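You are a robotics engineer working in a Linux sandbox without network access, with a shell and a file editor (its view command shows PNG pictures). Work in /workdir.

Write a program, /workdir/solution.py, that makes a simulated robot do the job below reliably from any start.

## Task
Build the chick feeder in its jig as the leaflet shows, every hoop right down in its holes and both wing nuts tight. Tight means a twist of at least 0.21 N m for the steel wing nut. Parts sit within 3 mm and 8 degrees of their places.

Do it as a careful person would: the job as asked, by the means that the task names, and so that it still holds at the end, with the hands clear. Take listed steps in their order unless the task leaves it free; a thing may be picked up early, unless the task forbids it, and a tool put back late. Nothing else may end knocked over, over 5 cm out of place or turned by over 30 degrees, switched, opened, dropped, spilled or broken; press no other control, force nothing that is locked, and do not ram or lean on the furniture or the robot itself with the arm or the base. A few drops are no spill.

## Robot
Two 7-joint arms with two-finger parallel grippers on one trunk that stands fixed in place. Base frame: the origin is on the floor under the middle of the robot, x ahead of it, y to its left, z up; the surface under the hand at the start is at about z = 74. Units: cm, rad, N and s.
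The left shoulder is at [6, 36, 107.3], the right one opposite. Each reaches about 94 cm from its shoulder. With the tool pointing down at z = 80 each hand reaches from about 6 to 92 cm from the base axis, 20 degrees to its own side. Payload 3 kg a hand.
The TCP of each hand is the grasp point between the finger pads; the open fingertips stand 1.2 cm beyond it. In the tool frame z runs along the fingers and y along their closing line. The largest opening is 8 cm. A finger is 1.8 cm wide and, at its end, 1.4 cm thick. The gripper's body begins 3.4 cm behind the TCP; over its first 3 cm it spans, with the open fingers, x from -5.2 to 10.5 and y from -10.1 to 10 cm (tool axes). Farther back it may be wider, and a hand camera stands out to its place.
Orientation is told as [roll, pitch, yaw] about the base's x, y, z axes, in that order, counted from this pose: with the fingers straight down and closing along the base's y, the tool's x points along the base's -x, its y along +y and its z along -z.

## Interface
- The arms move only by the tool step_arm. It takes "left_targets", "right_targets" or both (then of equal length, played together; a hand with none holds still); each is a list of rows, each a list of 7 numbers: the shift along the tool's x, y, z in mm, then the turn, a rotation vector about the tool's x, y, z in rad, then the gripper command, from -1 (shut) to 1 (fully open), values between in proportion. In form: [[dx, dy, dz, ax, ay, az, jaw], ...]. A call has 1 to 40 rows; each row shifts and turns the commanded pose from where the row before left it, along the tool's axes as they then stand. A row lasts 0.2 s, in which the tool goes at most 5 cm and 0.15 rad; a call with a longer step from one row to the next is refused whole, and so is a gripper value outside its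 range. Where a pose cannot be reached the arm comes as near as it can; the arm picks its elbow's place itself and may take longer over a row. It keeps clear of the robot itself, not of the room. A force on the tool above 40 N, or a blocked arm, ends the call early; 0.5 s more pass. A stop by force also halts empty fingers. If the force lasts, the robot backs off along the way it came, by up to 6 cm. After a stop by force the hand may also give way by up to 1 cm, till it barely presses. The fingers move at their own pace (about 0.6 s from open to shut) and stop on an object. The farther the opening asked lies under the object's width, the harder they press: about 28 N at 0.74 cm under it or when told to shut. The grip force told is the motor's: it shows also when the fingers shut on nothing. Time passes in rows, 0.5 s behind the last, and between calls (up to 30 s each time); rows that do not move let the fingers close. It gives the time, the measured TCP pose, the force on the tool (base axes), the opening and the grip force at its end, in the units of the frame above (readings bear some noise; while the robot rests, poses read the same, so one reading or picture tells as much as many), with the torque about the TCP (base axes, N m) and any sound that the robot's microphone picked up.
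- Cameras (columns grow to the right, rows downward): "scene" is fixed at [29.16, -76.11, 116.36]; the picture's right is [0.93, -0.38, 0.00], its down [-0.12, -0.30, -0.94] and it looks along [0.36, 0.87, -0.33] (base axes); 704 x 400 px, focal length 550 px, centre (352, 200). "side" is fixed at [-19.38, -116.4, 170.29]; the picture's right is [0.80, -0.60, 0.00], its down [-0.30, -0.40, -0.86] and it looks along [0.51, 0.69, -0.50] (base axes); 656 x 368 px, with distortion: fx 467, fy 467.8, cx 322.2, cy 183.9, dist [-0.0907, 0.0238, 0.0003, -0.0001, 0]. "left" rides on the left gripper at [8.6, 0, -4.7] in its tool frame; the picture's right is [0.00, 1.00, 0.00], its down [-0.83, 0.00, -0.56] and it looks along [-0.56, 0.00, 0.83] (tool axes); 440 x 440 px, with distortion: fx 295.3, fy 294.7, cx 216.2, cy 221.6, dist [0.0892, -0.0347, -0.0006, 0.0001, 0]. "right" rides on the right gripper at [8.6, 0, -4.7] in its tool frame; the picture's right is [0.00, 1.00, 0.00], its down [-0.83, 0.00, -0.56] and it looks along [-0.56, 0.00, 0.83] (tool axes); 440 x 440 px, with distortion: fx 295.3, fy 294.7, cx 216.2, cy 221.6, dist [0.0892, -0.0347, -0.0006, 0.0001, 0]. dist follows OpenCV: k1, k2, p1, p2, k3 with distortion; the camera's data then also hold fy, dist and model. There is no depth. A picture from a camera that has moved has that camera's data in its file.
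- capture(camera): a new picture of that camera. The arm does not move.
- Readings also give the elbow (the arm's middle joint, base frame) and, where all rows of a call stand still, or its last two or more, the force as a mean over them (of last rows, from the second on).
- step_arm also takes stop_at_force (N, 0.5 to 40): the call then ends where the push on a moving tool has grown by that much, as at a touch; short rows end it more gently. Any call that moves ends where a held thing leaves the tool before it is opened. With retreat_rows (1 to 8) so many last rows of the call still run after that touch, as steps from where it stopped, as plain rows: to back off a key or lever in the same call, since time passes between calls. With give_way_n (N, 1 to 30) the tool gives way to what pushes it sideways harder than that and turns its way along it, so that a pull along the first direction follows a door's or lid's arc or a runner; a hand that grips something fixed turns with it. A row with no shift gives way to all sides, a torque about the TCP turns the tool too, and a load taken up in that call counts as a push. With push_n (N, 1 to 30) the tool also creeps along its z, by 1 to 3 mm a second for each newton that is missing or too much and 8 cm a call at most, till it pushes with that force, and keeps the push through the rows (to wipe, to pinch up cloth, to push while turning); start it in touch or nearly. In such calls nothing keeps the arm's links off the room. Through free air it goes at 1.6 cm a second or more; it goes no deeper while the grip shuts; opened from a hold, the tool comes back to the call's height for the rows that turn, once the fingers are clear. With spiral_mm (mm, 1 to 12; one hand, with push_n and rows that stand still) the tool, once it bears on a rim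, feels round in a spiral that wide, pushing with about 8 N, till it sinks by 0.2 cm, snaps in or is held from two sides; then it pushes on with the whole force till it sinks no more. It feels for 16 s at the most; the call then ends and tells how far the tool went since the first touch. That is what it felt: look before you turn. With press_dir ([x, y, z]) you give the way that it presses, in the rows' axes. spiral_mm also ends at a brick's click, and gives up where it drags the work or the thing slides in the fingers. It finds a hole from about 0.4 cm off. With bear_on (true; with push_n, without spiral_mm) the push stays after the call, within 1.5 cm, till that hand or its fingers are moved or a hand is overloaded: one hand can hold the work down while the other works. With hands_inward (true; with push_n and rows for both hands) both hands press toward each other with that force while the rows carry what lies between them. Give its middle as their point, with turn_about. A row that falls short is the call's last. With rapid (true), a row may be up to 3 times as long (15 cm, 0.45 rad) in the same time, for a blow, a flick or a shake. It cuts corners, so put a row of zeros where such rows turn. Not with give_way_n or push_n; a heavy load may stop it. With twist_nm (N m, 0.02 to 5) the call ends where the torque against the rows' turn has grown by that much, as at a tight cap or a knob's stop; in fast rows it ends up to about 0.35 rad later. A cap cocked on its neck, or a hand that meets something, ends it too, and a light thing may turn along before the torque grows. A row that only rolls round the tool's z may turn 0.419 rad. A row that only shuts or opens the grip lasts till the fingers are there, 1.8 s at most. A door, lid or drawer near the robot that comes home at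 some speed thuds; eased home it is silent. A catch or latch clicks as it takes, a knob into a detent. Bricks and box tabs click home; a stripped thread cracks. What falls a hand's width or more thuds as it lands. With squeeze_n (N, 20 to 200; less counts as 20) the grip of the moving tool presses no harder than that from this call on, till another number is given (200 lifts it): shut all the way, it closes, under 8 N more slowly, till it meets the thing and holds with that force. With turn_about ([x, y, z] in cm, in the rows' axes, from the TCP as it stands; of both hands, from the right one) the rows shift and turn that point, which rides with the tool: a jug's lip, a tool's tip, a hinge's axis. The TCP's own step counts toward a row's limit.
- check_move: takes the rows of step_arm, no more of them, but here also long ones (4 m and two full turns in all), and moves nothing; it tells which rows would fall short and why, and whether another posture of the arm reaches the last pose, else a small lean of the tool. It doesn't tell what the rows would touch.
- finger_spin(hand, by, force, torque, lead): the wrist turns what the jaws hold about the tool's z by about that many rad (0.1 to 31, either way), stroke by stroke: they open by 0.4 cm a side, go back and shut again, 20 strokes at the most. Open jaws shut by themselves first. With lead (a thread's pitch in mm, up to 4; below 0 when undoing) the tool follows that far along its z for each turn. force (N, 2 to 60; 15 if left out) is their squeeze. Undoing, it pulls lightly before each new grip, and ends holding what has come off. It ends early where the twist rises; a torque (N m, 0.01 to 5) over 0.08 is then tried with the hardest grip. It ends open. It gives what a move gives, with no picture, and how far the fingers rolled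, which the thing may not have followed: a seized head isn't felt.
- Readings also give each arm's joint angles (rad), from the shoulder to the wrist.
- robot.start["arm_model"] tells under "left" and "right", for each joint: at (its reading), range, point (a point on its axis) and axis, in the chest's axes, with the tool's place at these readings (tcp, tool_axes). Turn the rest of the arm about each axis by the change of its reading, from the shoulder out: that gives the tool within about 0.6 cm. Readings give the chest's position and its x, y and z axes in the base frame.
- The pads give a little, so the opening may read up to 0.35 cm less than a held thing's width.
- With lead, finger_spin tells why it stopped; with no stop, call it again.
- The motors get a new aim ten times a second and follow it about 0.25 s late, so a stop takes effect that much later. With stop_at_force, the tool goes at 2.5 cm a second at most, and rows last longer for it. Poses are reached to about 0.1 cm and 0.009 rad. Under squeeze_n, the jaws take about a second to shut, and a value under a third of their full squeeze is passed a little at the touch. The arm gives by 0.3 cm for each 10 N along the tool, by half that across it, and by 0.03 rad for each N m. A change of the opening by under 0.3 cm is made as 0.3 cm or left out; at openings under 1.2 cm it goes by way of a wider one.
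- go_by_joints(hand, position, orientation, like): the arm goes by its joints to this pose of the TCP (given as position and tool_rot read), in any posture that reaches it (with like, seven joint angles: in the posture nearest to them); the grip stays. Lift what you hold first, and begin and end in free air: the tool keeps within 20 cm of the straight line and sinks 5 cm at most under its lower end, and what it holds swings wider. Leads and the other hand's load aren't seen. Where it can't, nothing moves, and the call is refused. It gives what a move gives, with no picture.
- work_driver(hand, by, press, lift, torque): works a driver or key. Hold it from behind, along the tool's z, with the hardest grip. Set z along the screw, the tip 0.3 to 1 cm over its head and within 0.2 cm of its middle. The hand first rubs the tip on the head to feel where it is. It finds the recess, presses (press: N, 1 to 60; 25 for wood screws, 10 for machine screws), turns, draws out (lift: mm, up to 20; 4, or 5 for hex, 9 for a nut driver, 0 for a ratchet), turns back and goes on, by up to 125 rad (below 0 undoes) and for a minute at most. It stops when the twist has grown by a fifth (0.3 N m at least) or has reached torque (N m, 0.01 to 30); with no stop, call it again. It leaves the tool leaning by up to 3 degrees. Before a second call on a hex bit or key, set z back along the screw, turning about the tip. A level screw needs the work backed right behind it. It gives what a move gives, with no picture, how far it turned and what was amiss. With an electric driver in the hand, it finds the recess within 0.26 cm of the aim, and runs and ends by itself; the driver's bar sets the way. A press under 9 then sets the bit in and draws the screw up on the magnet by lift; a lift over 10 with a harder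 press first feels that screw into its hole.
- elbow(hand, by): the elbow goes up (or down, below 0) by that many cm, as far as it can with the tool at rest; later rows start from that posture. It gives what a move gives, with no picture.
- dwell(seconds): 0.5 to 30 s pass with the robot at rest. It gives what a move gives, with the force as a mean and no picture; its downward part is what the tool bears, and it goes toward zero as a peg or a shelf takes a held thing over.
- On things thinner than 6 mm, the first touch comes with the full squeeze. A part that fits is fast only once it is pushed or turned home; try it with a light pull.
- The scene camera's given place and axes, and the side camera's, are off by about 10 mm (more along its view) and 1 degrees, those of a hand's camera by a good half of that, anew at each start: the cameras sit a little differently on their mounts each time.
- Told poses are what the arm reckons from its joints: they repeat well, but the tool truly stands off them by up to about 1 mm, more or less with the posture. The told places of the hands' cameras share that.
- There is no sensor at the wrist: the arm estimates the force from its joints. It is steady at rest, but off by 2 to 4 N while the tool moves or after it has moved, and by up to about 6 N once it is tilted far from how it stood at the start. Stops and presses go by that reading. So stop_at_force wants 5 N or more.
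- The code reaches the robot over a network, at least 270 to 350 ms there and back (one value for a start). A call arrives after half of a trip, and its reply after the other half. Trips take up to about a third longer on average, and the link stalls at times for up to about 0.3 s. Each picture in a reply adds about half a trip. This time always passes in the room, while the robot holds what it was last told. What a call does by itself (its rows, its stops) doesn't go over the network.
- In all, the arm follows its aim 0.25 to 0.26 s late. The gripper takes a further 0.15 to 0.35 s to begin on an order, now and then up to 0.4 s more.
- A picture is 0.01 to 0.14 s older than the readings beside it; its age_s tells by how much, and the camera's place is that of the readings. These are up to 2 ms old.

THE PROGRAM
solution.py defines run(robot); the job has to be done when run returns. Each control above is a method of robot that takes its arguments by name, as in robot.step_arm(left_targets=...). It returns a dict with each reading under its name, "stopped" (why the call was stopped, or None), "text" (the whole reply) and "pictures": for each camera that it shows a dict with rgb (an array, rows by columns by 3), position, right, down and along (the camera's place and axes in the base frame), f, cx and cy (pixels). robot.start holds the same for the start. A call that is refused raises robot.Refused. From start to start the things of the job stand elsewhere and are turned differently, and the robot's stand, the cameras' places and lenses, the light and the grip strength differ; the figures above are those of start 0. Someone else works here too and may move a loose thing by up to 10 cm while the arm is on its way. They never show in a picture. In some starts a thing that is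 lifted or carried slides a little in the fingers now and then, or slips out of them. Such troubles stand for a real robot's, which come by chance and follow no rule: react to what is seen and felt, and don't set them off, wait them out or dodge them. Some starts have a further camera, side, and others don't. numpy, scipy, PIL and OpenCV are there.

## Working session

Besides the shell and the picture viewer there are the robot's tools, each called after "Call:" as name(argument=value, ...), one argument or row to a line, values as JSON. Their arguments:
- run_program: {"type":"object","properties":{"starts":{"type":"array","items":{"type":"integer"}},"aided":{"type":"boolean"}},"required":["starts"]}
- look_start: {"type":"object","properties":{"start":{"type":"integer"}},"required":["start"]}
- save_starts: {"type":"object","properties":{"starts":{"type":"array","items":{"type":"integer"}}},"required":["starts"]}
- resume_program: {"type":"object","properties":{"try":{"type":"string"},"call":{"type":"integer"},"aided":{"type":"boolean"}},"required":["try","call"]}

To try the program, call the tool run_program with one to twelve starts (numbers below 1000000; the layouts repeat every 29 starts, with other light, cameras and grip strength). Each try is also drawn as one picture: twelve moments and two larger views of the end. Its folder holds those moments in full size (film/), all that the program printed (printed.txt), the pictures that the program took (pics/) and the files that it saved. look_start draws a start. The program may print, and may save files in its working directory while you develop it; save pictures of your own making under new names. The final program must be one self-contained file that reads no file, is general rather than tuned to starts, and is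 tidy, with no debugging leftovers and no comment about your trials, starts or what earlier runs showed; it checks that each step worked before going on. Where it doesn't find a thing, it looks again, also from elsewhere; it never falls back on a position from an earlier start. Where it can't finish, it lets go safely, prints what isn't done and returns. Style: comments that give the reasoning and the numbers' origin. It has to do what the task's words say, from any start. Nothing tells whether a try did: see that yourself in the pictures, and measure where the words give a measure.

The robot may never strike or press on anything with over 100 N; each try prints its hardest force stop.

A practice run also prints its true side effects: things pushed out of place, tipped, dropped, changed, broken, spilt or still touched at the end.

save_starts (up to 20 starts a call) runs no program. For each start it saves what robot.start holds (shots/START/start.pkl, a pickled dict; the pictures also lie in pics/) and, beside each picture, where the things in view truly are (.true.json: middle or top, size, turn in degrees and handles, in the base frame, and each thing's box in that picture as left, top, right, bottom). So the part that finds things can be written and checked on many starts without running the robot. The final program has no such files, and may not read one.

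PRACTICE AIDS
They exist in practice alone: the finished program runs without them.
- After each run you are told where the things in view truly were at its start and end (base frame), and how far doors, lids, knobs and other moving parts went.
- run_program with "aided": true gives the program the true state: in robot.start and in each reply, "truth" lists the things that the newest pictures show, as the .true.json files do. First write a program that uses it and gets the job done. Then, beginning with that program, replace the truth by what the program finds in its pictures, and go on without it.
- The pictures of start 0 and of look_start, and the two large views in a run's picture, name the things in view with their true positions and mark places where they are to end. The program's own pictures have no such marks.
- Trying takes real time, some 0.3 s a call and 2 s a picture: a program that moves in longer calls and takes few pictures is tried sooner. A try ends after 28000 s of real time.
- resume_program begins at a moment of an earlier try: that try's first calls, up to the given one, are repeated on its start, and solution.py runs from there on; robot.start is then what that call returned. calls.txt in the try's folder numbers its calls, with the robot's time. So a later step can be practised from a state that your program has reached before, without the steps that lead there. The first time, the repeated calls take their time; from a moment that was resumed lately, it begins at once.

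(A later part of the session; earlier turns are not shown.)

```bash
cd /workdir && cat src/30_hand.py src/35_parts.py src/40_trough.py
```

```text
# ------------------------------------------------------------------ the arms

class Hand:
    """One arm.  Rows continue from the commanded pose, so that is tracked as `aim`."""

    def __init__(self, robot, side):
        self.robot, self.side = robot, side
        self.sign = 1 if side == "left" else -1
        self.mount = np.zeros(6)         # the camera's true place in its told frame
        self.trough = None               # as this arm reckons; the arms differ by up to 1 mm
        self.hues = None                 # of steel and of the bench, in this camera's colour cast
        self.read(robot.start)
        self.aim, self.jaw = self.pose, 8.0
        self.held, self.hold = None, None   # a thing, and its pose in the tool frame

    def read(self, reply):
        self.reply = reply
        rotation = Rotation.from_euler("xyz", reply[self.side + "_tool_rot"]).as_matrix()
        self.pose = Pose(reply[self.side + "_position"], rotation @ TOOL_DOWN)
        self.joints = np.array(reply[self.side + "_joint angles"])
        self.force = np.array(reply[self.side + "_ft_force"])
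        self.moment = np.array(reply[self.side + "_moment"])
        self.opening = reply[self.side + "_opening"]

    def rows(self, path, start):
        rows = []
        for pose in path:
            step = start.inv() @ pose
            rows.append([*map(float, step.p * 10), *map(float, Rotation.from_matrix(step.R).as_rotvec()),
                         float(np.clip(self.jaw / 4 - 1, -1, 1))])
            start = pose
        return rows

    def follow(self, path, **options):
        """Plays a list of poses, one a row.  Returns why it was stopped, or None."""
        for first in range(0, len(path), 40):
            part, start = path[first:first + 40], self.aim
            self.read(self.robot.step_arm(**{self.side + "_targets": self.rows(part, start)}, **options))
            self.aim = part[-1]
            if self.reply["stopped"]:
                self.aim = self.pose
                return self.reply["stopped"]
            if norm(self.pose.p - self.aim.p) > 1.0:
                self.aim = self.pose
                return "out of reach"
            if not options and norm(start.p - self.aim.p) > 0.15:
                # The commanded pose creeps, and each move scatters by 0.3 mm: so trust each reading in part.
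                off = self.aim.inv() @ self.pose
                self.aim = self.aim.nudged(0.4 * np.r_[off.p, Rotation.from_matrix(off.R).as_rotvec()])
        return None

    def line(self, goal, step=4.0, start=None, twist=8.0):
        """Poses along the straight way to a goal; a row may go 5 cm and 8.6 degrees."""
        start = start or self.aim
        spin = Rotation.from_matrix(start.R.T @ goal.R).as_rotvec()
        n = max(1, int(np.ceil(max(norm(goal.p - start.p) / step, np.degrees(norm(spin)) / twist) - 1e-6)))
        return [Pose(start.p + (goal.p - start.p) * i / n, start.R @ Rotation.from_rotvec(spin * i / n).as_matrix())
                for i in range(1, n + 1)]

    def move(self, goal, step=4.0, **options):
        return self.follow(self.line(goal, step), **options)

    def swing(self, goal, start=None):
        """Like line(), but turning about the vertical the way that the wrist's range allows."""
        start = start or self.aim
        (yaw0, lean0), (yaw1, lean1) = self.split(start), self.split(goal)
        tilt = Rotation.from_matrix(lean0.T @ lean1).as_rotvec()
        n = max(1, int(np.ceil(max(norm(goal.p - start.p) / 4, (abs(yaw1 - yaw0) + np.degrees(norm(tilt))) / 8))))
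        return [Pose(start.p + (goal.p - start.p) * t,
                     turn(Z, yaw0 + (yaw1 - yaw0) * t) @ lean0 @ Rotation.from_rotvec(tilt * t).as_matrix())
                for t in np.arange(1, n + 1) / n]

    def split(self, pose):
        """A tool's yaw, unwrapped about the middle of the wrist's range, and the lean that is left."""
        yaw = bearing(pose.R[:, 1]) - 90
        middle = self.middle_yaw(pose.p)
        return middle + wrap(yaw - middle), turn(Z, -yaw) @ pose.R

    def middle_yaw(self, p):
        # The last joint's range is centred 45 degrees off the arm's own bearing.
        return bearing(p - SHOULDER[self.side]) - 45 * self.sign

    def slack(self, pose):
        """How far the arm stays short of its full stretch, or the wrist of its stop (a cm for 5 degrees)."""
        # From the arm's model: the last joint sits 21 cm behind the TCP and 8.8 cm off the wrist,
        # and the wrist is at most 71.9 cm from the shoulder.
        x, y, z = pose.inv()(SHOULDER[self.side])
        stretch = 71.9 - np.hypot(np.hypot(x, y) - 8.8, z + 21)
        return min(stretch, (160 - abs(self.split(pose)[0] - self.middle_yaw(pose.p))) / 5)

    def press(self, goal, force, step=0.1):
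        """Goes slowly to a goal and stops at a touch.  At 0.5 cm/s the arm's lag adds some 6 N."""
        return self.follow(self.line(goal, step), stop_at_force=force)

    def grip(self, opening):
        self.jaw = opening
        return self.follow([self.aim])

    def settle(self, goal, back=Z):
        """Arrives within about 0.5 mm.  The arm ignores steps under 1 mm, so it comes in by 2.5 mm steps."""
        for _ in range(3):
            stopped = self.follow(self.line(goal.shifted(0.5 * back), 1.0) + [goal.shifted(0.25 * back), goal])
            if stopped or (norm(self.pose.p - goal.p) < 0.08 and angle_between(self.pose.R, goal.R) < 0.4):
                break
        return stopped

    def look(self):
        picture = self.robot.capture(camera=self.side)["pictures"][self.side]
        return View(picture, self.mount, self.opening, self.hues)


def viewpoint(target, distance, yaw=0.0, pitch=0.0):
    """The tool pose from which the hand camera looks at a target."""
    R = down(yaw, pitch)
    return Pose(target - R @ (CAMERA_ALONG * distance + CAMERA_AT), R)



# ----------------------------------------------------------------- the parts

class Part:
    """A shape: its outline for the cameras, and boxes (low, high) and their surface points for planning."""

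    def __init__(self, outline, boxes, opaque=True):
        self.outline, self.opaque = outline, opaque
        self.boxes = np.array(boxes, float)
        clouds = []
        for low, high in self.boxes:
            axes = [np.linspace(a, b, int(np.ceil((b - a) / 0.7)) + 1) for a, b in zip(low, high)]
            grid = np.stack(np.meshgrid(*axes), -1).reshape(-1, 3)
            clouds.append(grid[((grid == low) | (grid == high)).any(1)])
        self.cloud = np.vstack(clouds)

    def solids(self, pose):
        return [(pose, low, high) for low, high in self.boxes] if self.opaque else []


def solid(*boxes):
    return Part(Outline(*(cuboid(low, high) for low, high in boxes)), boxes)


def ring(centre, radius, faces, pieces=12):
    corners = [centre + radius * heading(360 * i / pieces) for i in range(pieces + 1)]
    return Outline(*(edge(a, b, faces((a + b) / 2 - centre)) for a, b in zip(corners, corners[1:])))


# Partition: origin in the middle of its top edge, x along that edge.
PARTITION_HEIGHT = 4.8
PARTITION = solid(([-2.7, -0.08, -PARTITION_HEIGHT], [2.7, 0.08, 0]))
# Its block: origin on the bench, x across the two slots.
BLOCK = solid(([-4, -3.5, 0], [4, 3.5, 2]))
BLOCK_PLACES = [flat([x, 0, 5.6], 90) for x in (-2, 2)]

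# Hoop: origin on the wire's axis in the middle of its flat top, x toward a leg.
HOOP_LEG, HOOP_DROP = 3.45, 5.6
HOOP_BENDS = [[-HOOP_LEG, 0, -HOOP_DROP], [-HOOP_LEG, 0, -1.98], [-1.33, 0, 0],
              [1.33, 0, 0], [HOOP_LEG, 0, -1.98], [HOOP_LEG, 0, -HOOP_DROP]]
HOOP_WIRE = Outline(*(edge(a, b, radius=0.15) for a, b in zip(HOOP_BENDS, HOOP_BENDS[1:])))
HOOP_TIPS = Outline(*(edge([3.59 * k, -0.06, -HOOP_DROP], [3.59 * k, 0.06, -HOOP_DROP], (k * X, k * X), spacing=0.02)
                      for k in (-1, 1)))
HOOP = Part(Outline(HOOP_WIRE, HOOP_TIPS), [(p - 0.13, p + 0.13) for p in HOOP_WIRE.points[::3]], opaque=False)
# Their rack: origin on the bench, x along the row.
RACK = solid(([-13, -4.75, 0], [13, 4.75, 1.8]))
RACK_PLACES = [flat([(i - 3.5) * 3.2, 0, 6.2], 90) for i in range(8)]

# Bracket: origin under its hole, x away from the upright.
UPRIGHT, SLOT_BOTTOM, BRACKET_HEIGHT = -4.17, 10.9, 12.4
FORK = [[2, 0.2], [2, 11], [1.15, BRACKET_HEIGHT], [0.5, BRACKET_HEIGHT], [0.28, 11.9], [0.28, SLOT_BOTTOM]]
BRACKET = Part(Outline(prism([[UPRIGHT - 0.1, k * y, z] for k in (1, -1) for y, z in FORK[::k]], 0.2 * X, ribs=False),
                       cuboid([UPRIGHT - 0.1, -2, 0], [1.83, 2, 0.2]), ring(0.2 * Z, 0.35, lambda out: (Z, Z))),
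               [([UPRIGHT - 0.1, -2, 0], [1.83, 2, 0.2]), ([UPRIGHT - 0.1, -2, 0], [UPRIGHT + 0.1, 2, SLOT_BOTTOM]),
                ([UPRIGHT - 0.1, -1.5, SLOT_BOTTOM], [UPRIGHT + 0.1, -0.4, BRACKET_HEIGHT]),
                ([UPRIGHT - 0.1, 0.4, SLOT_BOTTOM], [UPRIGHT + 0.1, 1.5, BRACKET_HEIGHT])])

# Bar: origin in its middle, x along it.
BAR_HALF, PIN_RADIUS = 0.85, 0.2
BAR = Part(Outline(cuboid([-12, -BAR_HALF, -BAR_HALF], [12, BAR_HALF, BAR_HALF], 0.3),
                   *(edge([12.1 * k, 0, 0], [13.3 * k, 0, 0], radius=PIN_RADIUS) for k in (-1, 1))),
           [([-12, -BAR_HALF, -BAR_HALF], [12, BAR_HALF, BAR_HALF]), ([-13.4, -0.1, -0.1], [13.4, 0.1, 0.1])])

# Wing nut: origin in the middle of its base, x along the wings.
NUT_RADIUS, NUT_BODY, NUT_HEIGHT, WING_REACH, WING_LEVEL = 0.675, 1.0, 2.0, 1.56, 1.3
NUT = solid(([-0.6, -0.6, 0], [0.6, 0.6, NUT_BODY]), ([-WING_REACH, -0.15, 0.6], [WING_REACH, 0.15, NUT_HEIGHT]))
NUT_SPOT = solid(([-1.7, -1.7, 0], [1.7, 1.7, NUT_HEIGHT]))   # a nut that has not been seen closely yet

# Leaflet: an A3 sheet that leans back; origin in the middle of its lower edge, x along it, z up the sheet.
LEAFLET_LEAN = 27.0
LEAFLET = Part(Outline(edge([-21, 0, 0], [21, 0, 0], spacing=0.6),
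                       *(edge([x, 0, 0], [x, 0, 20], spacing=0.6) for x in (-21, 21))),
               [([-21, 0, 0], [21, 0.2, 29.7])])

# Trough in its jig: origin in the middle at the rim's height, x along it to the robot's left.
RIM = 5.35                               # above the bench
FLOOR, END_PLATE, STUD_TOP = -3.95, -3.85, -2.15
GUIDE, STUD = 5.6, 16.55
HOLE_PITCH, HOLE_SPAN, HOLE_DIAMETER = 2.8, 6.9, 0.45
HOLES = np.array([[(i - 3.5) * HOLE_PITCH, side * HOLE_SPAN / 2, 0] for i in range(8) for side in (-1, 1)])
TROUGH_HALF = Outline(edge([-11.8, 4.137, 0], [11.8, 4.137, 0], (Z, Y), spacing=0.5),
                      edge([-11.8, 2.785, 0], [11.8, 2.785, 0], (Z, -Y), spacing=0.5),
                      edge([12.01, -2.5, 0], [12.01, 2.5, 0], (Z, -X)), edge([12.18, -3.9, 0], [12.18, 3.9, 0], (Z, X)),
                      edge([18.98, -4.7, END_PLATE], [18.98, 4.7, END_PLATE], (Z, Z)),
                      *(edge([13, y, END_PLATE], [18.7, y, END_PLATE], (Z, Z)) for y in (-4.99, 4.99)),
                      edge([STUD, 0, -3.5], [STUD, 0, -2.3], radius=0.3, spacing=0.1),
                      *(ring(hole, 0.24, lambda out: (Z, Z), 8) for hole in HOLES[::2]))
TROUGH_BOXES = [([-12.1, 2.85, FLOOR], [12.1, 4.1, 0]), ([12.04, -4.1, FLOOR], [12.17, 4.1, 0]),
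                ([-20.6, 5.1, -RIM], [20.6, 6.6, -3.15]), ([19.1, -6.6, -RIM], [20.6, 6.6, -3.15]),
                ([0, -6.6, -RIM], [20.6, 6.6, -4.0])]
TROUGH = Part(Outline(TROUGH_HALF, TROUGH_HALF.placed(flat([0, 0, 0], 180))),
              TROUGH_BOXES + [([-x1, -y1, z0], [-x0, -y0, z1]) for (x0, y0, z0), (x1, y1, z1) in TROUGH_BOXES])


PARTS = {"partition": PARTITION, "block": BLOCK, "hoop": HOOP, "rack": RACK, "bracket": BRACKET,
         "nut": NUT, "bar": BAR, "leaflet": LEAFLET}
STOCK = {"block": ("partition", BLOCK_PLACES), "rack": ("hoop", RACK_PLACES)}


def hand_boxes(opening):
    """The hand in its tool frame: boxes, and the room that each should keep around it."""
    half = opening / 2
    boxes = [([-0.9, half, -0.6], [0.9, half + 1.4, FINGERTIP], 0.12),
             ([-1.1, half + 0.1, -3.4], [1.1, half + 2.5, -0.6], 0.15)]
    boxes += [([x0, -y1, z0], [x1, -y0, z1], room) for (x0, y0, z0), (x1, y1, z1), room in boxes]
    boxes += [([-2.2, -10.2, -6], [2.2, 10.2, -3.4], 0.5), ([-3.0, -10.2, -11], [3.0, 10.2, -6], 0.5),   # body
              ([-5.2, -2.2, -8.7], [-2.8, 2.2, -4.4], 0.4),                                              # box on its back
              ([8.2, -1.5, -7], [10.3, 1.5, -3.7], 0.4), ([2, -1.5, -10], [11.3, 1.5, -5.2], 0.4),       # camera, stalk
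              ([-4.5, -8, -17], [8, 8, -11], 0.6), ([-8, -8, -28], [8, 8, -17], 1.0)]                    # wrist
    return [np.array(column, float) for column in zip(*boxes)]


def box_corners(low, high):
    pick = np.array(list(itertools.product((False, True), repeat=3)))
    return np.where(pick, high[:, None], low[:, None])


def box_gaps(points, low, high):
    """For each box, its distance from the nearest of some points; negative if one is inside."""
    if not len(points):
        return np.full(len(low), np.inf)
    out = np.maximum(low[:, None] - points, points - high[:, None])
    return (norm(np.maximum(out, 0)) + np.minimum(out.max(2), 0)).min(1)

# ------------------------------------------------ calibrating on the trough

# The dark side of the two shut pads, in the tool frame.
SHUT_PADS = Outline(*(edge([0.9, y, -0.35], [0.9, y, 0.85], spacing=0.1) for y in (-0.821, 0.821)),
                    *(edge([0.9, -0.65, z], [0.9, 0.65, z], spacing=0.1) for z in (1.022, -0.488)))


def see_holes(view, trough):
    """Pairs (index, pixel) of the rim's holes that show near where a trough pose puts them."""
    found = []
    for i, place in enumerate(trough(HOLES)):
        if view.shows(view.project(place), 8):
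            centre = dot_centre(view, place, HOLE_DIAMETER)
            if centre is not None:
                found.append((i, view.project(centre)))
    return found


def search_trough(view, rim_z):
    """Looks for the hole pattern anywhere in a picture; returns a rough pose and the holes seen."""
    dots = dark_dots(view, rim_z, HOLE_DIAMETER)
    if len(dots) < 13:
        return None, []
    tree, design, best = cKDTree(dots), np.c_[HOLES[:, :2], np.ones(16)], (13, None, None, None)
    # Any two dots may be the end holes of a row.  The camera is not calibrated yet,
    # so the scale may be 10 % off, and an affine map takes up the skew.
    for a, b in np.argwhere(np.abs(norm(dots[:, None] - dots[None]) / (7 * HOLE_PITCH) - 1) < 0.1):
        along = (dots[b] - dots[a]) / (7 * HOLE_PITCH)
        places = dots[a] + (HOLES - HOLES[0])[:, :2] @ [along, np.cross(Z, along)]
        for reach in (0.7, 0.35, 0.25):
            gap, index = tree.query(places)
            near = gap < reach
            if near.sum() < 11:
                break
            affine = np.linalg.lstsq(design[near], dots[index[near]], rcond=None)[0]
            places = design @ affine
        else:
            score = np.sum(1 - gap[near])
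            if score > best[0] and np.sum(near[:2]) and np.sum(near[-2:]):
                best = (score, affine, near, index)
    _, affine, near, index = best
    if affine is None:
        return None, []
    order = np.arange(16) if affine[0, 1] > 0 else np.arange(16)[::-1]
    seen = [(order[i], dot_centre(view, dots[index[i]], HOLE_DIAMETER)) for i in np.flatnonzero(near)]
    return flat(affine[2], bearing(affine[0]) % 180), [(i, view.project(c)) for i, c in seen if c is not None]


def fit_mount(sightings, trough, pads=None):
    """Fits the trough's pose and the camera's mount to holes seen from several sides.

    pads: a picture, the pads' edge points in it and what match_edges found for them.
    """
    def errors(v):
        holes = flat(v[:3], v[3])(HOLES)
        out = [v[4:7] / 3, v[7:] / 0.06]   # a weak pull toward the told mount
        for view, seen in sightings:
            view.cam = view.told.nudged(v[4:])
            out.append((view.project(holes[[i for i, _ in seen]]) - [uv for _, uv in seen]).ravel())
        if pads:
            view, points, (index, pixels, normal, weight) = pads
            out.append(2 * weight * ((view.project(points[index]) - pixels) * normal).sum(1))
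        return np.concatenate(out)

    fit = least_squares(errors, np.r_[trough.p, trough.yaw, np.zeros(6)], loss="soft_l1", f_scale=0.4, x_scale="jac")
    return flat(fit.x[:3], fit.x[3]), fit.x[4:], np.median(np.abs(errors(fit.x)[6:]))


def find_trough(hand):
    """A rough pose, from pictures taken ever farther from the middle of the bench."""
    for x, y in ((62, -7), (62, 8), (62, -22), (50, -7), (70, -7), (55, 22), (55, -36)):
        hand.follow(hand.swing(viewpoint(np.array([x, y, BENCH + RIM]), 33, 0, 15)))
        trough, _ = search_trough(hand.look(), BENCH + RIM)
        if trough is not None:
            return trough
    raise Trouble("the trough was not found")


def calibrate(hand, trough):
    """Finds the hand camera's true mount, which may be 1.5 cm and a degree off the told one."""
    hand.jaw = 0.0
    shots = []
    # Turns tell where the camera sits, shifts how it is turned: along, distance, yaw, pitch.
    for along, distance, yaw, pitch in ((0, 24, -70, 10), (0, 21, 0, 15), (9, 22, 0, 12), (-9, 22, 0, 12),
                                        (0, 28, 25, 0), (0, 24, 80, 15), (0, 25, 140, 20)):
        hand.follow(hand.swing(viewpoint(trough([along, 0, 0]), distance, -hand.sign * yaw, pitch)))
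        shots.append((hand.look(), hand.pose))
    found = [(view, *search_trough(view, trough.p[2])) for view, _ in shots]
    found = [(view, pose, seen) for view, pose, seen in found if seen]
    if len(found) < 3:
        raise Trouble("the trough's holes do not show well enough to calibrate on")
    trough, mount, _ = fit_mount([(view, seen) for view, _, seen in found], found[0][1])
    for reach in (7, 3):
        for view, _ in shots:
            view.cam = view.told.nudged(mount)
        sightings = [(view, see_holes(view, trough)) for view, _ in shots]
        sightings = [(view, seen) for view, seen in sightings if seen]
        # The shut pads tie the camera to the true fingers, whatever the joints tell.
        view, tool = next((view, tool) for view, tool in shots[1:] if view in dict(sightings))
        pads = SHUT_PADS.placed(tool)
        trough, mount, error = fit_mount(sightings, trough, (view, pads.points, match_edges(view, pads, reach, anywhere=True)))
    if error > 0.5:
        raise Trouble("the camera's calibration does not fit")
    hand.trough, hand.mount = trough, mount
    # The colour cast differs between cameras: take the hues of the trough's floor and of the bench around the jig.
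    around = patch(Pose([0, 0, -RIM]), 24, 16, 0.5)
    areas = patch(Pose([0, 0, FLOOR]), 11, 2, 0.5), around[np.abs(around[..., 1]) > 8][None]
    hand.hues = [np.median(np.vstack([view.sample(view.hue, trough(area))[view.shows(view.project(trough(area)))]
                                      for view, _ in shots]), axis=0) for area in areas]


def locate_trough(views, trough, blockers=()):
    """The trough's pose in close pictures, or None.  It has 2 mm of play in its jig."""
    place = lambda v: flat(trough.p + v[:3], trough.yaw + v[3])
    pose, share = fit_outline(views, TROUGH.outline, place, np.array([0.2, 0.2, 0.03, 0.5]), (5, 3, 2, 1.5),
                              lambda pose: TROUGH.solids(pose) + list(blockers))
    return pose if share > 0.5 else None
```

```bash
cd /workdir && cat src/50_bench.py src/55_search.py
```

```text
# ------------------------------------------- the bench, and moving about over it

class Thing:
    def __init__(self, name, part, pose):
        self.name, self.part, self.pose = name, part, pose
        self.holder = None               # the rack or block that it stands in
        self.seat = None                 # its pose on the trough, once it is built in


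class Bench:
    """What stands where, and the two hands that work among it."""

    def __init__(self, robot):
        self.robot = robot
        self.left, self.right = self.hands = Hand(robot, "left"), Hand(robot, "right")
        self.things, self.height = [], BENCH

    def add(self, name, part, pose):
        self.things.append(Thing(name, part, pose))
        return self.things[-1]

    def other(self, hand):
        return self.left if hand is self.right else self.right

    def standing(self, without=()):
        return [t for t in self.things if t.pose is not None and t not in without
                and all(t is not hand.held for hand in self.hands)]

    def cloud(self, without=()):
        return np.vstack([np.zeros((0, 3))] + [t.pose(t.part.cloud) for t in self.standing(without)])

    def blockers(self, without=()):
        """Boxes that hide what lies behind them."""
        return [box for t in self.standing(without) for box in t.part.solids(t.pose)]

    def room(self, poses, opening, cloud, load=None):
        """The least room, beyond what it needs, around the hand and its load (part, hold) at some poses."""
        low, high, needed = hand_boxes(opening)
        corners, least = box_corners(low, high), 3.0
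        for pose in poses:
            points = pose.inv()(cloud)
            near = (np.abs(points - [2, 0, -13]) < [14, 14, 18]).all(1)
            gaps = np.minimum(box_gaps(points[near], low, high), pose(corners)[..., 2].min(1) - self.height)
            # The fingers work close to things on purpose, so a millimetre counts for more there.
            least = min(least, ((gaps - needed) * np.where(needed < 0.2, 4, 1)).min())
            if load:
                part, hold = load
                bounds = part.cloud.min(0)[None], part.cloud.max(0)[None]
                least = min(least, box_gaps((pose @ hold).inv()(cloud), *bounds)[0] - 0.3)
        return least

    def travel(self, hand, goal, polite=True):
        """Takes a hand to a goal: up, across and down, no higher than it has to."""
        if polite:
            self.make_way(hand, goal)
        cloud, load = self.cloud(), hand.held and (hand.held.part, hand.hold)
        opening = max(hand.jaw, hand.opening)
        # Where the ends themselves are cramped, the way need not be roomier than they are.
        wanted = min(1.0, self.room([hand.aim, goal], opening, cloud, load) - 0.05)
        best = (-np.inf, None)
        for back, rise in itertools.product((0, 6, 14), (0, 3, 7, 12, 18)):
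            level = max(hand.aim.p[2], goal.p[2]) + rise
            ends = [Pose(at_height(end.p, level) - back * X * (end.p[0] > 62), end.R) for end in (hand.aim, goal)]
            if back == rise == 0 and self.room(hand.swing(goal), opening, cloud, load) > 2:
                ends = [hand.aim, goal]
            path = hand.line(ends[0]) + hand.swing(ends[1], ends[0]) + hand.line(goal, start=ends[1])
            halves = [hand.line(b, 2.0, a) for a, b in zip([hand.aim] + path, path)]
            merit = min(self.room(sum(halves, []), opening, cloud, load) - wanted,
                        min(map(hand.slack, path)) - min(1.0, hand.slack(goal), hand.slack(hand.aim)) + 0.3)
            if merit > best[0]:
                best = (merit, path)
            if merit >= 0:
                break
        if best[0] < -0.5 - max(wanted, 0):
            raise Trouble(f"there is no free way for the {hand.side} hand")
        return hand.follow([pose for before, pose in zip([hand.aim] + best[1], best[1])
                            if norm(pose.p - before.p) + angle_between(pose.R, before.R) > 1e-3] or [goal])

    def parking(self, hand):
        return Pose([40, 42 * hand.sign, self.height + 30], down())

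    def park(self, hand):
        if norm(hand.aim.p - self.parking(hand).p) > 1:
            self.travel(hand, self.parking(hand))

    def make_way(self, hand, goal):
        """Sends the other hand off if it is near this one's way."""
        other = self.other(hand)
        way = np.linspace(hand.aim.p, goal.p, 12)
        beyond = (way[:, 1].max() - other.aim.p[1]) if hand is self.right else (other.aim.p[1] - way[:, 1].min())
        if not other.held and (beyond > -8 or norm((way - other.aim.p)[:, :2]).min() < 24):
            if norm(goal.p - self.parking(hand).p) > 1:
                self.park(other)


# ------------------------------------------------------ searching for things

CELL = 0.4                               # of the search grid
WORK_AREA = (30, 96), (-60, 52)          # what the arms reach of the bench


def sheet(half_x, half_y, z, step=1.0):
    return patch(Pose([0, 0, z]), half_x, half_y, step).reshape(-1, 3)


def fence(half_x, half_y, z, step=1.0):
    """Points along a rectangle's sides."""
    corners = np.array([[-1, -1, 1], [1, -1, 1], [1, 1, 1], [-1, 1, 1], [-1, -1, 1]]) * [half_x, half_y, z]
    return np.vstack([edge(a, b, spacing=step).points for a, b in zip(corners, corners[1:])])


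def up_the_leaflet(xs, heights):
    return np.array([[x, z * np.tan(np.radians(LEAFLET_LEAN)), z] for x in xs for z in heights])


# For each kind: its material, points that should show it, points that should not, and the yaws to try.
LOOKS = {
    "leaflet": ("paper", up_the_leaflet(np.linspace(-20.3, 20.3, 15), (0.8, 3)),
                np.vstack([up_the_leaflet(np.linspace(-20, 20, 15), [-0.8]),
                           up_the_leaflet((-22.5, -21.8, 21.8, 22.5), (0, 0.8, 3))]), np.arange(-130, -49, 2)),
    "rack": ("pine", sheet(12.6, 4.2, 1.8, 1.4), fence(13.8, 5.6, 1.8), np.arange(0, 180, 3)),
    "block": ("pine", sheet(3.3, 3.3, 2, 1.1), fence(4.9, 4.4, 2), np.arange(0, 180, 6)),
    "bar": ("red", sheet(11.6, 0.4, 1.2, 0.4)[::2], fence(13, 1.9, 1.2), np.arange(0, 180, 2)),
    "bracket": ("steel", np.vstack([sheet(2.4, 1.6, 0.2, 0.8) - 1.2 * X,
                                    [[UPRIGHT, y, z] for y in (-1.4, -0.5, 0.5, 1.4) for z in (2, 5, 8, 10.5)]]),
                np.vstack([[[2.5, y, 0.2] for y in np.linspace(-2, 2, 7)],
                           [[x, y, 0.2] for x in np.linspace(-2, 2, 6) for y in (-2.6, 2.6)],
                           [[UPRIGHT, y, z] for y in (-2.7, 2.7) for z in (5, 8, 10.5)]]), np.arange(0, 360, 6)),
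    "nut": ("steel", sheet(0.8, 0.4, 1, 0.4), fence(2.2, 1.8, 1, 0.8), np.arange(0, 180, 30)),
}


def covered(view, things, grow=3):
    """A mask of the pixels in which known things or the fingers show."""
    mask = np.zeros(view.bright.shape, np.uint8)
    for thing in things:
        solids = thing.part.boxes if thing.part.opaque else [(thing.part.cloud.min(0), thing.part.cloud.max(0))]
        for low, high in solids:
            points = thing.pose(cuboid(low, high, 2.0).points)
            points = np.vstack([points, thing.pose(box_corners(np.array([low]), np.array([high]))[0])])
            points = points[(points - view.cam.p) @ view.cam.R[:, 2] > 2]
            if len(points) > 2:
                cv2.fillConvexPoly(mask, cv2.convexHull(np.round(view.project(points)).astype(np.int32)), 1)
    mask = cv2.dilate(mask, np.ones((2 * grow + 1,) * 2))
    return (mask > 0) | ~view.shows(np.indices(mask.shape)[::-1].transpose(1, 2, 0), 1)


def candidates(views, kind, known, height, area=WORK_AREA, count=4):
    """The best few (score, flat pose) at which the pictures' colours look like a thing of some kind."""
    material, inside, outside, yaws = LOOKS[kind]
    rim = int(np.abs(np.vstack([inside, outside])[:, :2]).max() * 1.1 / CELL) + 4
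    xs, ys = (np.arange(low - rim * CELL, high + rim * CELL, CELL) for low, high in area)
    seen = [(~covered(view, known)).astype(np.float32) for view in views]
    images = [np.dstack([view.material(material) * clear, clear]) for view, clear in zip(views, seen)]
    maps = {}
    for z in set(np.r_[inside[:, 2], outside[:, 2]]):
        grid = np.stack(np.meshgrid(xs, ys, [height + z], indexing="ij"), -1)[:, :, 0]
        total = sum(view.sample(image, grid) for view, image in zip(views, images))
        # What no picture shows counts as rather not of that material.
        maps[z] = (total[..., 0] - 0.4 * np.maximum(1 - total[..., 1], 0)) / np.maximum(total[..., 1], 1)
    best = np.full((len(xs) - 2 * rim, len(ys) - 2 * rim), -np.inf, np.float32)
    best_yaw = np.zeros_like(best)
    for yaw in yaws:
        score = np.zeros_like(best)
        for points, weight in ((inside, 0.5 / len(inside)), (outside, -0.5 / len(outside))):
            cells = np.round(points @ turn(Z, yaw).T / CELL).astype(int) + rim
            for (i, j, _), z in zip(cells, points[:, 2]):
                score += weight * maps[z][i:i + len(best), j:j + best.shape[1]]
        best_yaw[score > best] = yaw
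        best = np.maximum(best, score)
    found = []
    for _ in range(count):
        i, j = np.unravel_index(best.argmax(), best.shape)
        found.append((float(best[i, j]), flat([xs[i + rim], ys[j + rim], height], best_yaw[i, j])))
        best[max(i - 5, 0):i + 6, max(j - 5, 0):j + 6] = -np.inf
    return found


def best_fit(views, outline, guesses, solids, blockers):
    """Of several rough poses (score, pose), the one that fits colours and edges best: (merit, pose)."""
    fits = []
    for score, guess in guesses:
        pose, share = fit_outline(views, outline, sliding(guess), np.array([0.5, 0.5, 4]), (7, 4, 2),
                                  lambda pose: solids(pose) + blockers)
        fits.append((min(score, 0.8) + share - 1 if score > 0.2 else -1, pose))
    return max(fits, key=lambda fit: fit[0])


def identify(bench, views, kind, area=WORK_AREA):
    """Adds to the bench the thing of some kind that shows best beside the known ones; returns it or None."""
    known, blockers = bench.standing(), bench.blockers()
    part, guesses = PARTS[kind], candidates(views, kind, known, bench.height, area, 3)
    outline = part.outline
    if kind == "nut":                    # too small for more than its place from afar
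        return bench.add(kind, NUT_SPOT, guesses[0][1]) if guesses[0][0] > 0.35 else None
    if kind == "leaflet":
        guesses = [(score, pose @ Pose([0, 0, 0], turn(X, -LEAFLET_LEAN))) for score, pose in guesses]
    elif kind == "bar":
        guesses = [(score, pose.shifted(BAR_HALF * Z)) for score, pose in guesses]
    elif kind == "block":                # nearly square, so its colours leave a quarter turn open
        guesses += [(score, pose.turned(Z, 90, pose.p)) for score, pose in guesses]
    merit, pose = best_fit(views, outline, guesses, part.solids, blockers)
    if merit < -0.1:
        return None
    thing = bench.add(kind, part, pose)
    if kind in STOCK:
        take_stock(bench, views, thing)
    return thing


def take_stock(bench, views, holder):
    """Adds the hoops that stand in a rack, or the partitions in a block."""
    kind, places = STOCK[holder.name]
    part = PARTS[kind]
    for place in places:
        blockers = bench.blockers()
        pose, share = fit_outline(views, part.outline, sliding(holder.pose @ place), np.array([0.1, 0.1, 0.5]), (4, 2),
                                  lambda pose: part.solids(pose) + blockers)
        if share > 0.45:
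            bench.add(kind, part, pose).holder = holder


def overview(bench, hand, spots, distance=38):
    """Pictures of the bench around some spots (x, y, pitch), from high above all that stands on it."""
    views = []
    for x, y, pitch in spots:
        pose = viewpoint(np.array([x, y, bench.height]), distance, 0, pitch)
        while hand.slack(pose) < 1.5 and pose.p[0] > 30:
            pose = pose.shifted(-2 * X)
        hand.jaw = 8.0
        bench.travel(hand, pose)
        views.append(hand.look())
    return views


def survey(bench, wanted):
    """Looks over the whole bench for things of some kinds; a second time, nearer, for any still missing."""
    missing, views = list(wanted), []
    for distance, spots in ((38, ((48, 8, 22), (48, 33, 22), (74, 30, 26), (74, 6, 28), (76, 4, 4))),
                            (30, ((42, 2, 22), (42, 24, 22), (50, 46, 22), (66, 46, 22), (62, 26, 34),
                                  (80, 36, 22), (80, 18, 22), (78, 2, 26)))):
        for hand in bench.hands:
            views += overview(bench, hand, [(x, y * hand.sign, pitch) for x, y, pitch in spots], distance)
        # Large things first: what they hide is then left out of the search for the small ones.
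        missing = [kind for kind in missing if identify(bench, views, kind) is None]
        if not missing:
            break
    return missing


def find_again(bench, thing):
    """Forgets where a thing was and looks for it: near there, else everywhere."""
    thing = thing.holder or thing
    bench.things = [t for t in bench.things if thing not in (t, t.holder)]
    x, y = thing.pose.p[:2]
    hand = bench.left if y > 0 else bench.right
    views = overview(bench, hand, [(min(x, 78), y - 7, 26), (min(x, 78), y + 7, 10)], 34)
    if not identify(bench, views, thing.name, ((x - 14, x + 14), (y - 14, y + 14))) and survey(bench, [thing.name]):
        raise Trouble(f"the {thing.name} is not to be found")
```

```bash
cd /workdir && cat src/60_handle.py src/90_run.py dev/u.py dev/shape.py dev/truth.py
```

```text
# ------------------------------------------------- picking up and putting in

PAD = np.array([0, 0, 0.3])              # the middle of the pads, in the tool frame


class Mishap(Exception):
    """A step went wrong in a way that another try may mend."""


def grips(points, yaws, pitches, cost=lambda point: 0.0):
    """Pairs (cost, hold): the part's pose in the tool frame with the pads on one of its points."""
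    found = []
    for point, yaw, pitch in itertools.product(points, yaws, pitches):
        R = down(yaw, pitch)
        found.append((abs(pitch) / 8 + cost(point), Pose(point - R @ PAD, R).inv()))
    return found


@dataclass
class Handling:
    grips: list
    opening: float                       # of the jaws as they come and go
    width: float                         # between the pads, which give by up to 0.35 cm
    lift: float                          # that frees it from where it stood
    entry: float                         # height over its seat at which it first meets the trough
    watched: bool = False                # seen edge-on by its own hand, so the other one has to look too
    lead: tuple = (0, 0, 1.0)            # from where it comes to the entry, in its own axes


HANDLING = {
    "partition": Handling(grips([np.array([0, 0, -0.9])], (0, 180), (0, 8, -8, 16, -16)),
                          1.8, 0.16, 2.0, -FLOOR, True),
    # A hoop is taken at a bend: on its straight top it would swing between the pads.
    "hoop": Handling(grips([np.array([x, 0, -0.4]) for x in (-1.4, 1.4)], (0, 180), (0, 8, -8, 16, -16, 24, -24)),
                     1.4, 0.3, 2.0, 1.38, True),
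    # The upright passes the trough's end wall by only 1 mm, so it comes down further out.
    "bracket": Handling(grips([np.array([UPRIGHT, 0, SLOT_BOTTOM - 1])], (90, -90), (0, 10, -10, 20, -20)),
                        4.0, 0.2, 2.0, STUD_TOP - END_PLATE, lead=(0.6, 0, 3.0)),
    # Off its middle, toward the camera's side, the bar's near end stays in the picture.
    "bar": Handling([grip for yaw, k in ((0, -1), (180, 1)) for grip in
                     grips([np.array([k * x, 0, 0.45]) for x in (4.5, 6, 7.5, 9)], [yaw], (0, 8, -8), lambda p: abs(p[0]) / 3)],
                    3.0, 1.7, 2.0, BRACKET_HEIGHT - SLOT_BOTTOM + 0.65),
}


def want(value, enough, weight=1.0):
    """A cost that is nothing where a margin is enough and rises ever faster below."""
    return weight * max(enough - value, 0) ** 2


def plan(bench, things, seats):
    """The easiest (hand, thing, hold, seat) that takes one of some things to one of some seats on the trough."""
    handling, options = HANDLING[things[0].name], []
    for hand, thing, (cost, hold), seat in itertools.product(bench.hands, things, handling.grips, seats):
        ends = thing.pose @ hold.inv(), hand.trough @ seat @ hold.inv()
        slack = min(hand.slack(end.shifted(rise * Z)) for end in ends for rise in (0, 7))
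        if slack > 0.7:
            # With its camera toward the robot, a hand turns least.
            cost += want(slack, 4, 0.5) + sum(abs(wrap(hand.split(end)[0])) for end in ends) / 150
            options.append((cost + norm(ends[0].p - SHOULDER[hand.side]) / 100, hand, thing, hold, seat, ends))
    best, cloud = (np.inf,), bench.cloud()
    for cost, hand, thing, hold, seat, ends in sorted(options, key=lambda option: option[0]):
        if cost >= best[0]:
            break
        room = bench.room([end.shifted(rise * Z) for end in ends for rise in (0, 2, 5)], handling.opening, cloud)
        if room > 0 and cost + want(room, 1, 3) < best[0]:
            best = (cost + want(room, 1, 3), hand, thing, hold, seat)
    if len(best) == 1:
        raise Trouble(f"no hand can get at the {things[0].name}")
    return best[1:]


def resight(bench, thing, views):
    """Corrects a standing thing's pose from close pictures; the last one must still show it."""
    blockers = bench.blockers([thing])
    boxes = lambda pose: thing.part.solids(pose) + blockers
    # Hoops and partitions lean a little in their holders.
    lean = 2.0 if thing.holder else 0.01
    place = lambda v: sliding(thing.pose)(v).nudged([0, 0, 0, np.radians(v[3]), 0, 0])
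    pose, _ = fit_outline(views, thing.part.outline, place, np.array([0.3, 0.3, 2, lean]), (9, 5, 3, 2), boxes)
    share, count = support(views[-1:], thing.part.outline.placed(pose), boxes(pose))
    note(f"resight {thing.name} {share:.2f} {count} moved {np.round(pose.p - thing.pose.p, 2)} {angle_between(pose.R, thing.pose.R):.1f}")
    if share < 0.5 or count < 12:
        raise Mishap(f"the {thing.name} is not where it was")
    thing.pose = pose


def holding(hand, width):
    return max(width - 0.4, 0.04) < hand.opening < width + 0.25


def pick(bench, hand, thing, hold):
    """Looks at a thing once more, takes it and lifts it clear."""
    handling, views = HANDLING[thing.name], []
    hand.jaw = handling.opening
    top = thing.pose(thing.part.cloud)[:, 2].max()
    tool = thing.pose @ hold.inv()
    above = tool.shifted((top + 3.5 - tool.p[2]) * Z)
    # A picture from the side gives what one along the jaws' plane cannot.
    cloud = bench.cloud()
    sides = [above.shifted(3 * Z + k * 6 * above.R[:, 1]) for k in (-1, 1)] + [above.shifted(5 * Z)]
    aside = max(sides, key=lambda pose: min(hand.slack(pose), bench.room([pose], hand.jaw, cloud), 1.5))
    for pose in (aside, above):
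        bench.travel(hand, pose)
        views.append(hand.look())
    resight(bench, thing, views)
    tool = level_with(thing.pose, tool @ hold) @ hold.inv()
    if (hand.move(tool.shifted((above.p[2] - tool.p[2]) * Z)) or hand.move(tool.shifted(0.5 * Z), 0.5, stop_at_force=10)
            or hand.settle(tool)):
        hand.move(above)
        raise Mishap(f"the hand met something on its way to the {thing.name}")
    try:
        resight(bench, thing, views + [hand.look()])
        hand.grip(0)
        if not holding(hand, handling.width):
            raise Mishap(f"the jaws did not shut on the {thing.name}")
    except Mishap:
        hand.grip(handling.opening)
        hand.move(above)
        raise
    # The pads centre and square it; along them it stays where it stood.
    off = hand.pose.inv()(thing.pose(hold.inv()(PAD))) - PAD
    hand.held, hand.hold = thing, hold.shifted(off * [1, 0, 1])
    hand.move(hand.aim.shifted(handling.lift * Z), 0.4)


def level_with(pose, like):
    """A pose's place and heading, but upright like another."""
    return Pose(pose.p, turn(Z, wrap(pose.yaw - like.yaw)) @ like.R)


def watch_from(bench, hand, target):
    """Brings the other hand to where it sees what this one holds from the side."""
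    other, cloud = bench.other(hand), bench.cloud()
    poses = [viewpoint(target, distance, -other.sign * yaw, pitch) for distance in (24, 28)
             for yaw, pitch in ((52, -26), (40, -24), (62, -20), (45, -14))]
    pose = next((pose for pose in poses if other.slack(pose) > 2 and bench.room([pose], 8, cloud) > 1), None)
    if pose is not None and norm(pose.p - other.aim.p) > 2:
        other.jaw = 8.0
        bench.travel(other, pose, polite=False)
    return other if pose is not None else None


def follow_trough(bench, hand, view, blockers):
    """Corrects this arm's idea of the trough, and of all that is built into it."""
    trough = locate_trough([view], hand.trough, blockers)
    if trough is not None:
        note(f"trough {hand.side} {np.round(trough.p - hand.trough.p, 2)} {trough.yaw - hand.trough.yaw:.2f}")
        hand.trough = trough
    for thing in bench.things:
        if thing.seat is not None:
            thing.pose = hand.trough @ thing.seat


def measure_hold(bench, hand, watcher):
    """Finds from pictures how the held thing now sits in the jaws, and where the trough is."""
    part, views = hand.held.part, [hand.look()]
    own = [(hand.pose, low, high) for low, high, _ in zip(*hand_boxes(hand.opening))]
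    around = bench.blockers([bench.trough]) + own + part.solids(hand.pose @ hand.hold)
    if watcher:
        views.append(watcher.look())
        follow_trough(bench, watcher, views[1], around)
    follow_trough(bench, hand, views[0], around)
    if watcher:
        # Both see the same trough, which takes out the difference between the two arms' reckoning.
        views[1].cam = hand.trough @ watcher.trough.inv() @ views[1].cam
    blockers = bench.blockers() + own
    boxes = lambda pose: part.solids(pose) + blockers

    def slid(hold, x, y, z, roll, pitch, yaw):
        R = Rotation.from_rotvec([roll, pitch, yaw], degrees=True).as_matrix()
        return Pose(PAD + [x, y, z] - R @ PAD, R) @ hold

    def fit(hold):
        pose, share = fit_outline(views, part.outline, lambda v: hand.pose @ slid(hold, *v),
                                  np.array([0.3, 0.02, 0.3, 0.5, 3, 0.3]), (8, 5, 3, 2, 1.5), boxes)
        return min(support([view], part.outline.placed(pose), boxes(pose))[0] for view in views), hand.pose.inv() @ pose

    share, hold = fit(hand.hold)
    change = hand.hold.inv() @ hold
    note(f"hold {hand.held.name} {share:.2f} {np.round(change.p, 2)} {np.round(Rotation.from_matrix(change.R).as_rotvec(degrees=True), 1)}")
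    if share < 0.4:
        raise Mishap(f"the {hand.held.name} does not show in the jaws")
    hand.hold = hold


def insert(bench, hand, seat):
    """Puts the held thing into its seat on the trough, lets go and leaves upward."""
    thing, handling = hand.held, HANDLING[hand.held.name]
    tool = lambda rise, aside=np.zeros(3): hand.trough @ seat.shifted(rise * Z + aside) @ hand.hold.inv()
    hover, lead = handling.entry + 0.4, seat.R @ handling.lead
    bench.travel(hand, tool(hover, lead))
    watcher = watch_from(bench, hand, hand.trough(seat.p) - 1.5 * Z) if handling.watched else None
    hand.move(tool(hover + 0.5, lead * [1, 1, 0]))
    # The first tries go by the pictures alone; later ones feel around, in steps of the holes' play.
    for aside in [np.zeros(3)] * 2 + [0.09 * heading(60 * i) for i in range(6)] + [0.18 * heading(45 * i) for i in range(8)]:
        for _ in range(3):
            before = tool(hover)
            measure_hold(bench, hand, watcher)
            hand.settle(tool(hover, aside))
            if norm(tool(hover).p - before.p) < 0.4:
                break
        stopped = hand.press(tool(handling.entry - 0.45, aside), 6)
        left = hand.pose.p[2] - tool(0).p[2]
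        note(f"probe {aside} {bool(stopped)} {handling.entry - left:.2f} F {hand.force}")
        if left < handling.entry - 0.2:
            stopped = hand.press(tool(-0.35), 8, 0.15)
            left = hand.pose.p[2] - tool(0).p[2]
            note(f"home {bool(stopped)} {left:.2f} F {hand.force}")
            if left < 0.15:
                measure_hold(bench, hand, watcher)
                off = (hand.trough @ seat).inv() @ hand.pose @ hand.hold
                gap = norm(off(thing.part.cloud) - thing.part.cloud).max()
                note(f"gap {gap:.2f} {np.round(off.p, 2)}")
                if gap < 0.3:
                    break
        hand.move(hand.aim.shifted((tool(hover + 0.3).p[2] - hand.aim.p[2]) * Z), 0.4)
    else:
        raise Trouble(f"the {thing.name} would not go into its place")
    hand.grip(handling.opening)
    hand.held, thing.holder, thing.seat, thing.pose = None, None, seat, hand.trough @ seat
    hand.move(hand.aim.shifted((thing.pose(thing.part.cloud)[:, 2].max() + 3 - hand.aim.p[2]) * Z), 0.6)


def either_way(pose):
    return [pose, pose.turned(Z, 180, pose.p)]


def build_in(bench, kind, places):
    """Fills places on the trough, each a list of equally good seats, with things of one kind."""
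    for seats in places:
        for _ in range(6):
            loose = [t for t in bench.things if t.name == kind and t.seat is None]
            if not loose:
                raise Trouble(f"there is no {kind} left to be seen")
            # Left to right on the bench as on the trough, so each arm works on its own side.
            loose.sort(key=lambda t: -t.pose.p[1])
            hand, thing, hold, seat = plan(bench, loose[:1] if kind == "hoop" else loose, seats)
            note(f"plan {kind} {hand.side} {np.round(thing.pose.p, 1)} pitch {angle_between((thing.pose @ hold.inv()).R, down(hand.split(thing.pose @ hold.inv())[0])):.0f} yaw {hand.split(thing.pose @ hold.inv())[0]:.0f}")
            try:
                pick(bench, hand, thing, hold)
                insert(bench, hand, seat)
                break
            except Mishap as mishap:
                print(f"trying again: {mishap}")
                if hand.held:
                    raise Trouble(str(mishap))
                find_again(bench, thing)
        else:
            raise Trouble(f"a {kind} could not be put in")


# ------------------------------------------------------------------- the job

def prepare(bench):
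    """Calibrates both cameras and finds every part."""
    trough = None
    for hand in bench.hands:
        hand.move(Pose(at_height(hand.aim.p, max(hand.aim.p[2], BENCH + 26)), hand.aim.R))
    for hand in (bench.right, bench.left):
        other = bench.other(hand)
        other.follow(other.swing(bench.parking(other)))
        calibrate(hand, trough or find_trough(hand))
        trough = hand.trough
    bench.height = (bench.left.trough.p[2] + bench.right.trough.p[2]) / 2 - RIM
    bench.trough = bench.add("trough", TROUGH, trough)
    bench.trough.seat = Pose([0, 0, 0])
    return survey(bench, ["leaflet", "rack", "block", "bar", "bracket", "bracket", "nut", "nut"])


PARTITION_SEATS = [either_way(flat([x, 0, FLOOR + PARTITION_HEIGHT], 90)) for x in (GUIDE, -GUIDE)]
HOOP_SEATS = [either_way(flat([x, 0, HOOP_DROP - HANDLING["hoop"].entry], 90)) for x in HOLES[::-2, 0]]
BRACKET_SEATS = [[flat([STUD, 0, END_PLATE], 0)], [flat([-STUD, 0, END_PLATE], 180)]]
BAR_SEATS = [either_way(flat([0, 0, END_PLATE + SLOT_BOTTOM + PIN_RADIUS], 0))]
import sys,pickle,glob,cv2,numpy as np
sys.path.insert(0,'/workdir/dev')
from sol import *
from truth import truth
import sol; sol.note=lambda t:print(t)
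np.set_printoptions(suppress=True,precision=3,linewidth=200)
def load(run,start=None):
    f=glob.glob(f'/workdir/runs/{int(run):03d}_start{"*" if start is None else start}/log.pkl')[0]; return pickle.load(open(f,'rb'))
def starts(run): return sorted(int(f.split('start')[1].split('/')[0]) for f in glob.glob(f'/workdir/runs/{int(run):03d}_start*/log.pkl'))
def mont(ims,cols,out='/workdir/dev/a.png'):
    ims=[cv2.cvtColor(i,cv2.COLOR_GRAY2BGR) if i.ndim==2 else i for i in ims]
    h=max(i.shape[0] for i in ims); w=max(i.shape[1] for i in ims)
    ims=[cv2.copyMakeBorder(i,0,h-i.shape[0],0,w-i.shape[1],0) for i in ims]
    while len(ims)%cols: ims.append(ims[0]*0)
    cv2.imwrite(out,np.vstack([np.hstack(ims[i:i+cols]) for i in range(0,len(ims),cols)]))
def V(l,mount=None): return View(l['pic'],l['mount'] if mount is None else mount,l['open'],l.get('hues'))
def draw(v,pts=(),sc=1.,box=None,txt='',gam=.8,pts2=()):
    im=v.rgb[:,:,::-1]; x0=y0=0
    if box is not None:
        x0,y0,x1,y1=[int(b) for b in box]; im=cv2.getRectSubPix(np.ascontiguousarray(im),(x1-x0,y1-y0),((x0+x1-1)/2,(y0+y1-1)/2))
    im=cv2.resize(im,None,fx=sc,fy=sc,interpolation=cv2.INTER_CUBIC if sc>=1 else cv2.INTER_AREA)
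    im=(255*(im/255.)**gam).astype(np.uint8)
    for P,col in ((pts,(0,255,0)),(pts2,(0,0,255))):
      if len(P):
        for u in v.project(np.array(P).reshape(-1,3)):
            c=(u-[x0,y0]+.5)*sc-.5; cv2.circle(im,(int(c[0]*16),int(c[1]*16)),12,col,-1,cv2.LINE_AA,4)
    if txt: cv2.putText(im,txt,(3,13),0,.45,(0,255,255),1)
    return im
def around(v,p,half): u=v.project(p); return (u[0]-half,u[1]-half,u[0]+half,u[1]+half)
def grid(v,o,ex,ey,w,h,res=.02,step=.5,gam=.75,txt=''):
    nx,ny=int(w/res/2),int(h/res/2)
    a,b=np.meshgrid(np.arange(-nx,nx+1)*res,-np.arange(-ny,ny+1)*res)
    im=v.sample(v.rgb,np.array(o)+a[...,None]*ex+b[...,None]*ey)[:,:,::-1]; im=(255*(im/255.)**gam).astype(np.uint8).copy()
    for i in range(-60,61):
        for j in range(-60,61):
            u,t=int(round(i*step/res+nx)),int(round(-j*step/res+ny))
            if 0<=u<=2*nx and 0<=t<=2*ny: cv2.circle(im,(u,t),2 if (i%2==0 and j%2==0) else 1,(0,0,255) if i==0 or j==0 else (0,255,0),-1)
    if txt: cv2.putText(im,txt,(3,13),0,.45,(0,255,255),1)
    return im
def TT(l): return Pose(*l['trough'])
def tr(run,s,name): return [t for t in pickle.load(open(f'/workdir/runs/{int(run):03d}_start{s}/truth.pkl','rb')) if t['name']==name]
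def drawo(v,o,sc=1,box=None,txt='',boxes=(),anywhere=False,gam=.8):
    idx=edge_profiles(v,o,1,boxes,anywhere)[0]; return draw(v,o.points[idx],sc,box,txt,gam)
def survey_views(run,s):
    L=load(run,s)
    if run==10:
        M=pickle.load(open('/workdir/dev/m10.pkl','rb')); return [V(l,M[s,l['side']][0]) for l in L if l['tag']=='survey'],flat(*M[s,'left'][1:])
    return [V(l) for l in L if l['tag']=='survey'],TT(L[-1])
def hues_of(run,s,side,T,mount):
    shots=[V(l,mount) for l in load(run,s) if l['side']==side and l['tag'] in('cal','calibrate')]
    ar=patch(Pose([0,0,-RIM]),24,16,.5); areas=patch(Pose([0,0,FLOOR]),11,2,.5),ar[np.abs(ar[...,1])>8][None]
    return [np.median(np.vstack([v.sample(v.hue,T(a))[v.shows(v.project(T(a)))] for v in shots]),axis=0) for a in areas]
def survey2(run,s):
    vs,T=survey_views(run,s)
    for side,part in (('right',vs[:4]),('left',vs[4:])):
        m=Rotation.from_matrix((part[0].told.inv()@part[0].cam).R).as_rotvec(); m=np.r_[(part[0].told.inv()@part[0].cam).p,m]
        h=hues_of(run,s,side,T,m)
        for v in part: v.hues=h
    return vs,T
from u import *
def fit_shape(items,make,s0,names,reaches=(5,3,2,2,1.5),nf=3):
    # items: (views, pose, boxes); make(s)->Outline with a constant point count
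    s=np.array(s0,float); poses=[p for _,p,_ in items]
    def pl(p,d): return flat(p.p+[d[0],d[1],0],d[2])@Pose([0,0,0],p.R) if nf==3 else (flat(p.p+[d[0],d[1],0],d[2])@Pose([0,0,0],p.R)).nudged(np.r_[0,0,0,d[3]/57,0,0])
    for reach in reaches:
        O=make(s); M=[[match_edges(v,O.placed(p),reach,bx(p)) for v in vs] for (vs,_,bx),p in zip(items,poses)]
        def err(x):
            O=make(x[:len(s)]); out=[(x[:len(s)]-s0)/.3]
            for k,((vs,_,_),p) in enumerate(zip(items,poses)):
                P=pl(p,x[len(s)+nf*k:][:nf])(O.points)
                out+=[((v.project(P[i])-px)*n).sum(1)*w**.5 for v,(i,px,n,w) in zip(vs,M[k])]
            return np.concatenate(out)
        f=least_squares(err,np.r_[s,np.zeros(nf*len(items))],loss='cauchy',f_scale=.25*reach,max_nfev=8)
        poses=[pl(p,f.x[len(s)+nf*k:][:nf]) for k,p in enumerate(poses)]; s=f.x[:len(s)]
    print(dict(zip(names,np.round(s,3).tolist())),'med',np.median(np.abs(f.fun)).round(2))
    return s,poses
def seg(a,b,n,faces=((0,0,0),(0,0,0)),r=0): return edge(a,b,faces,r,norm(np.subtract(b,a))/n)
import json,glob
def truth(s):
    out={}
    for f in glob.glob(f'/workdir/shots/{s}/pics/*.true.json'):
        for t in json.load(open(f))['things']:
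            out[(t['name'],tuple(t['centre']))]=t
    return list(out.values())
if __name__=='__main__':
  for s in range(29):
    T=truth(s)
    def f(n): return ' '.join(f"({t['centre'][0]:.0f},{t['centre'][1]:.0f} y{t['yaw']:.0f}{' t%d z%.1f'%(t['tilt'],t['centre'][2]) if 'nut' in n else ''})" for t in T if t['name']==n)
    h=[t for t in T if t['name']=='wire hoop']
    print(s,'blk',f('partition block'),'hoop',len(h),h[0]['centre'][:2],h[-1]['centre'][:2],h[0]['yaw'],'br',f('fork bracket'),'bar',f('red spinner bar'),'nut',f('steel wing nut'), set(t['name'] for t in T)-{'partition block','wire hoop','fork bracket','red spinner bar','steel wing nut','trough partition'} or '')
  print({(t['name'],tuple(t['size'])) for s in range(29) for t in truth(s)})
  print({(t['name'],tuple(t['foot_top_z'])) for s in range(29) for t in truth(s)})
```

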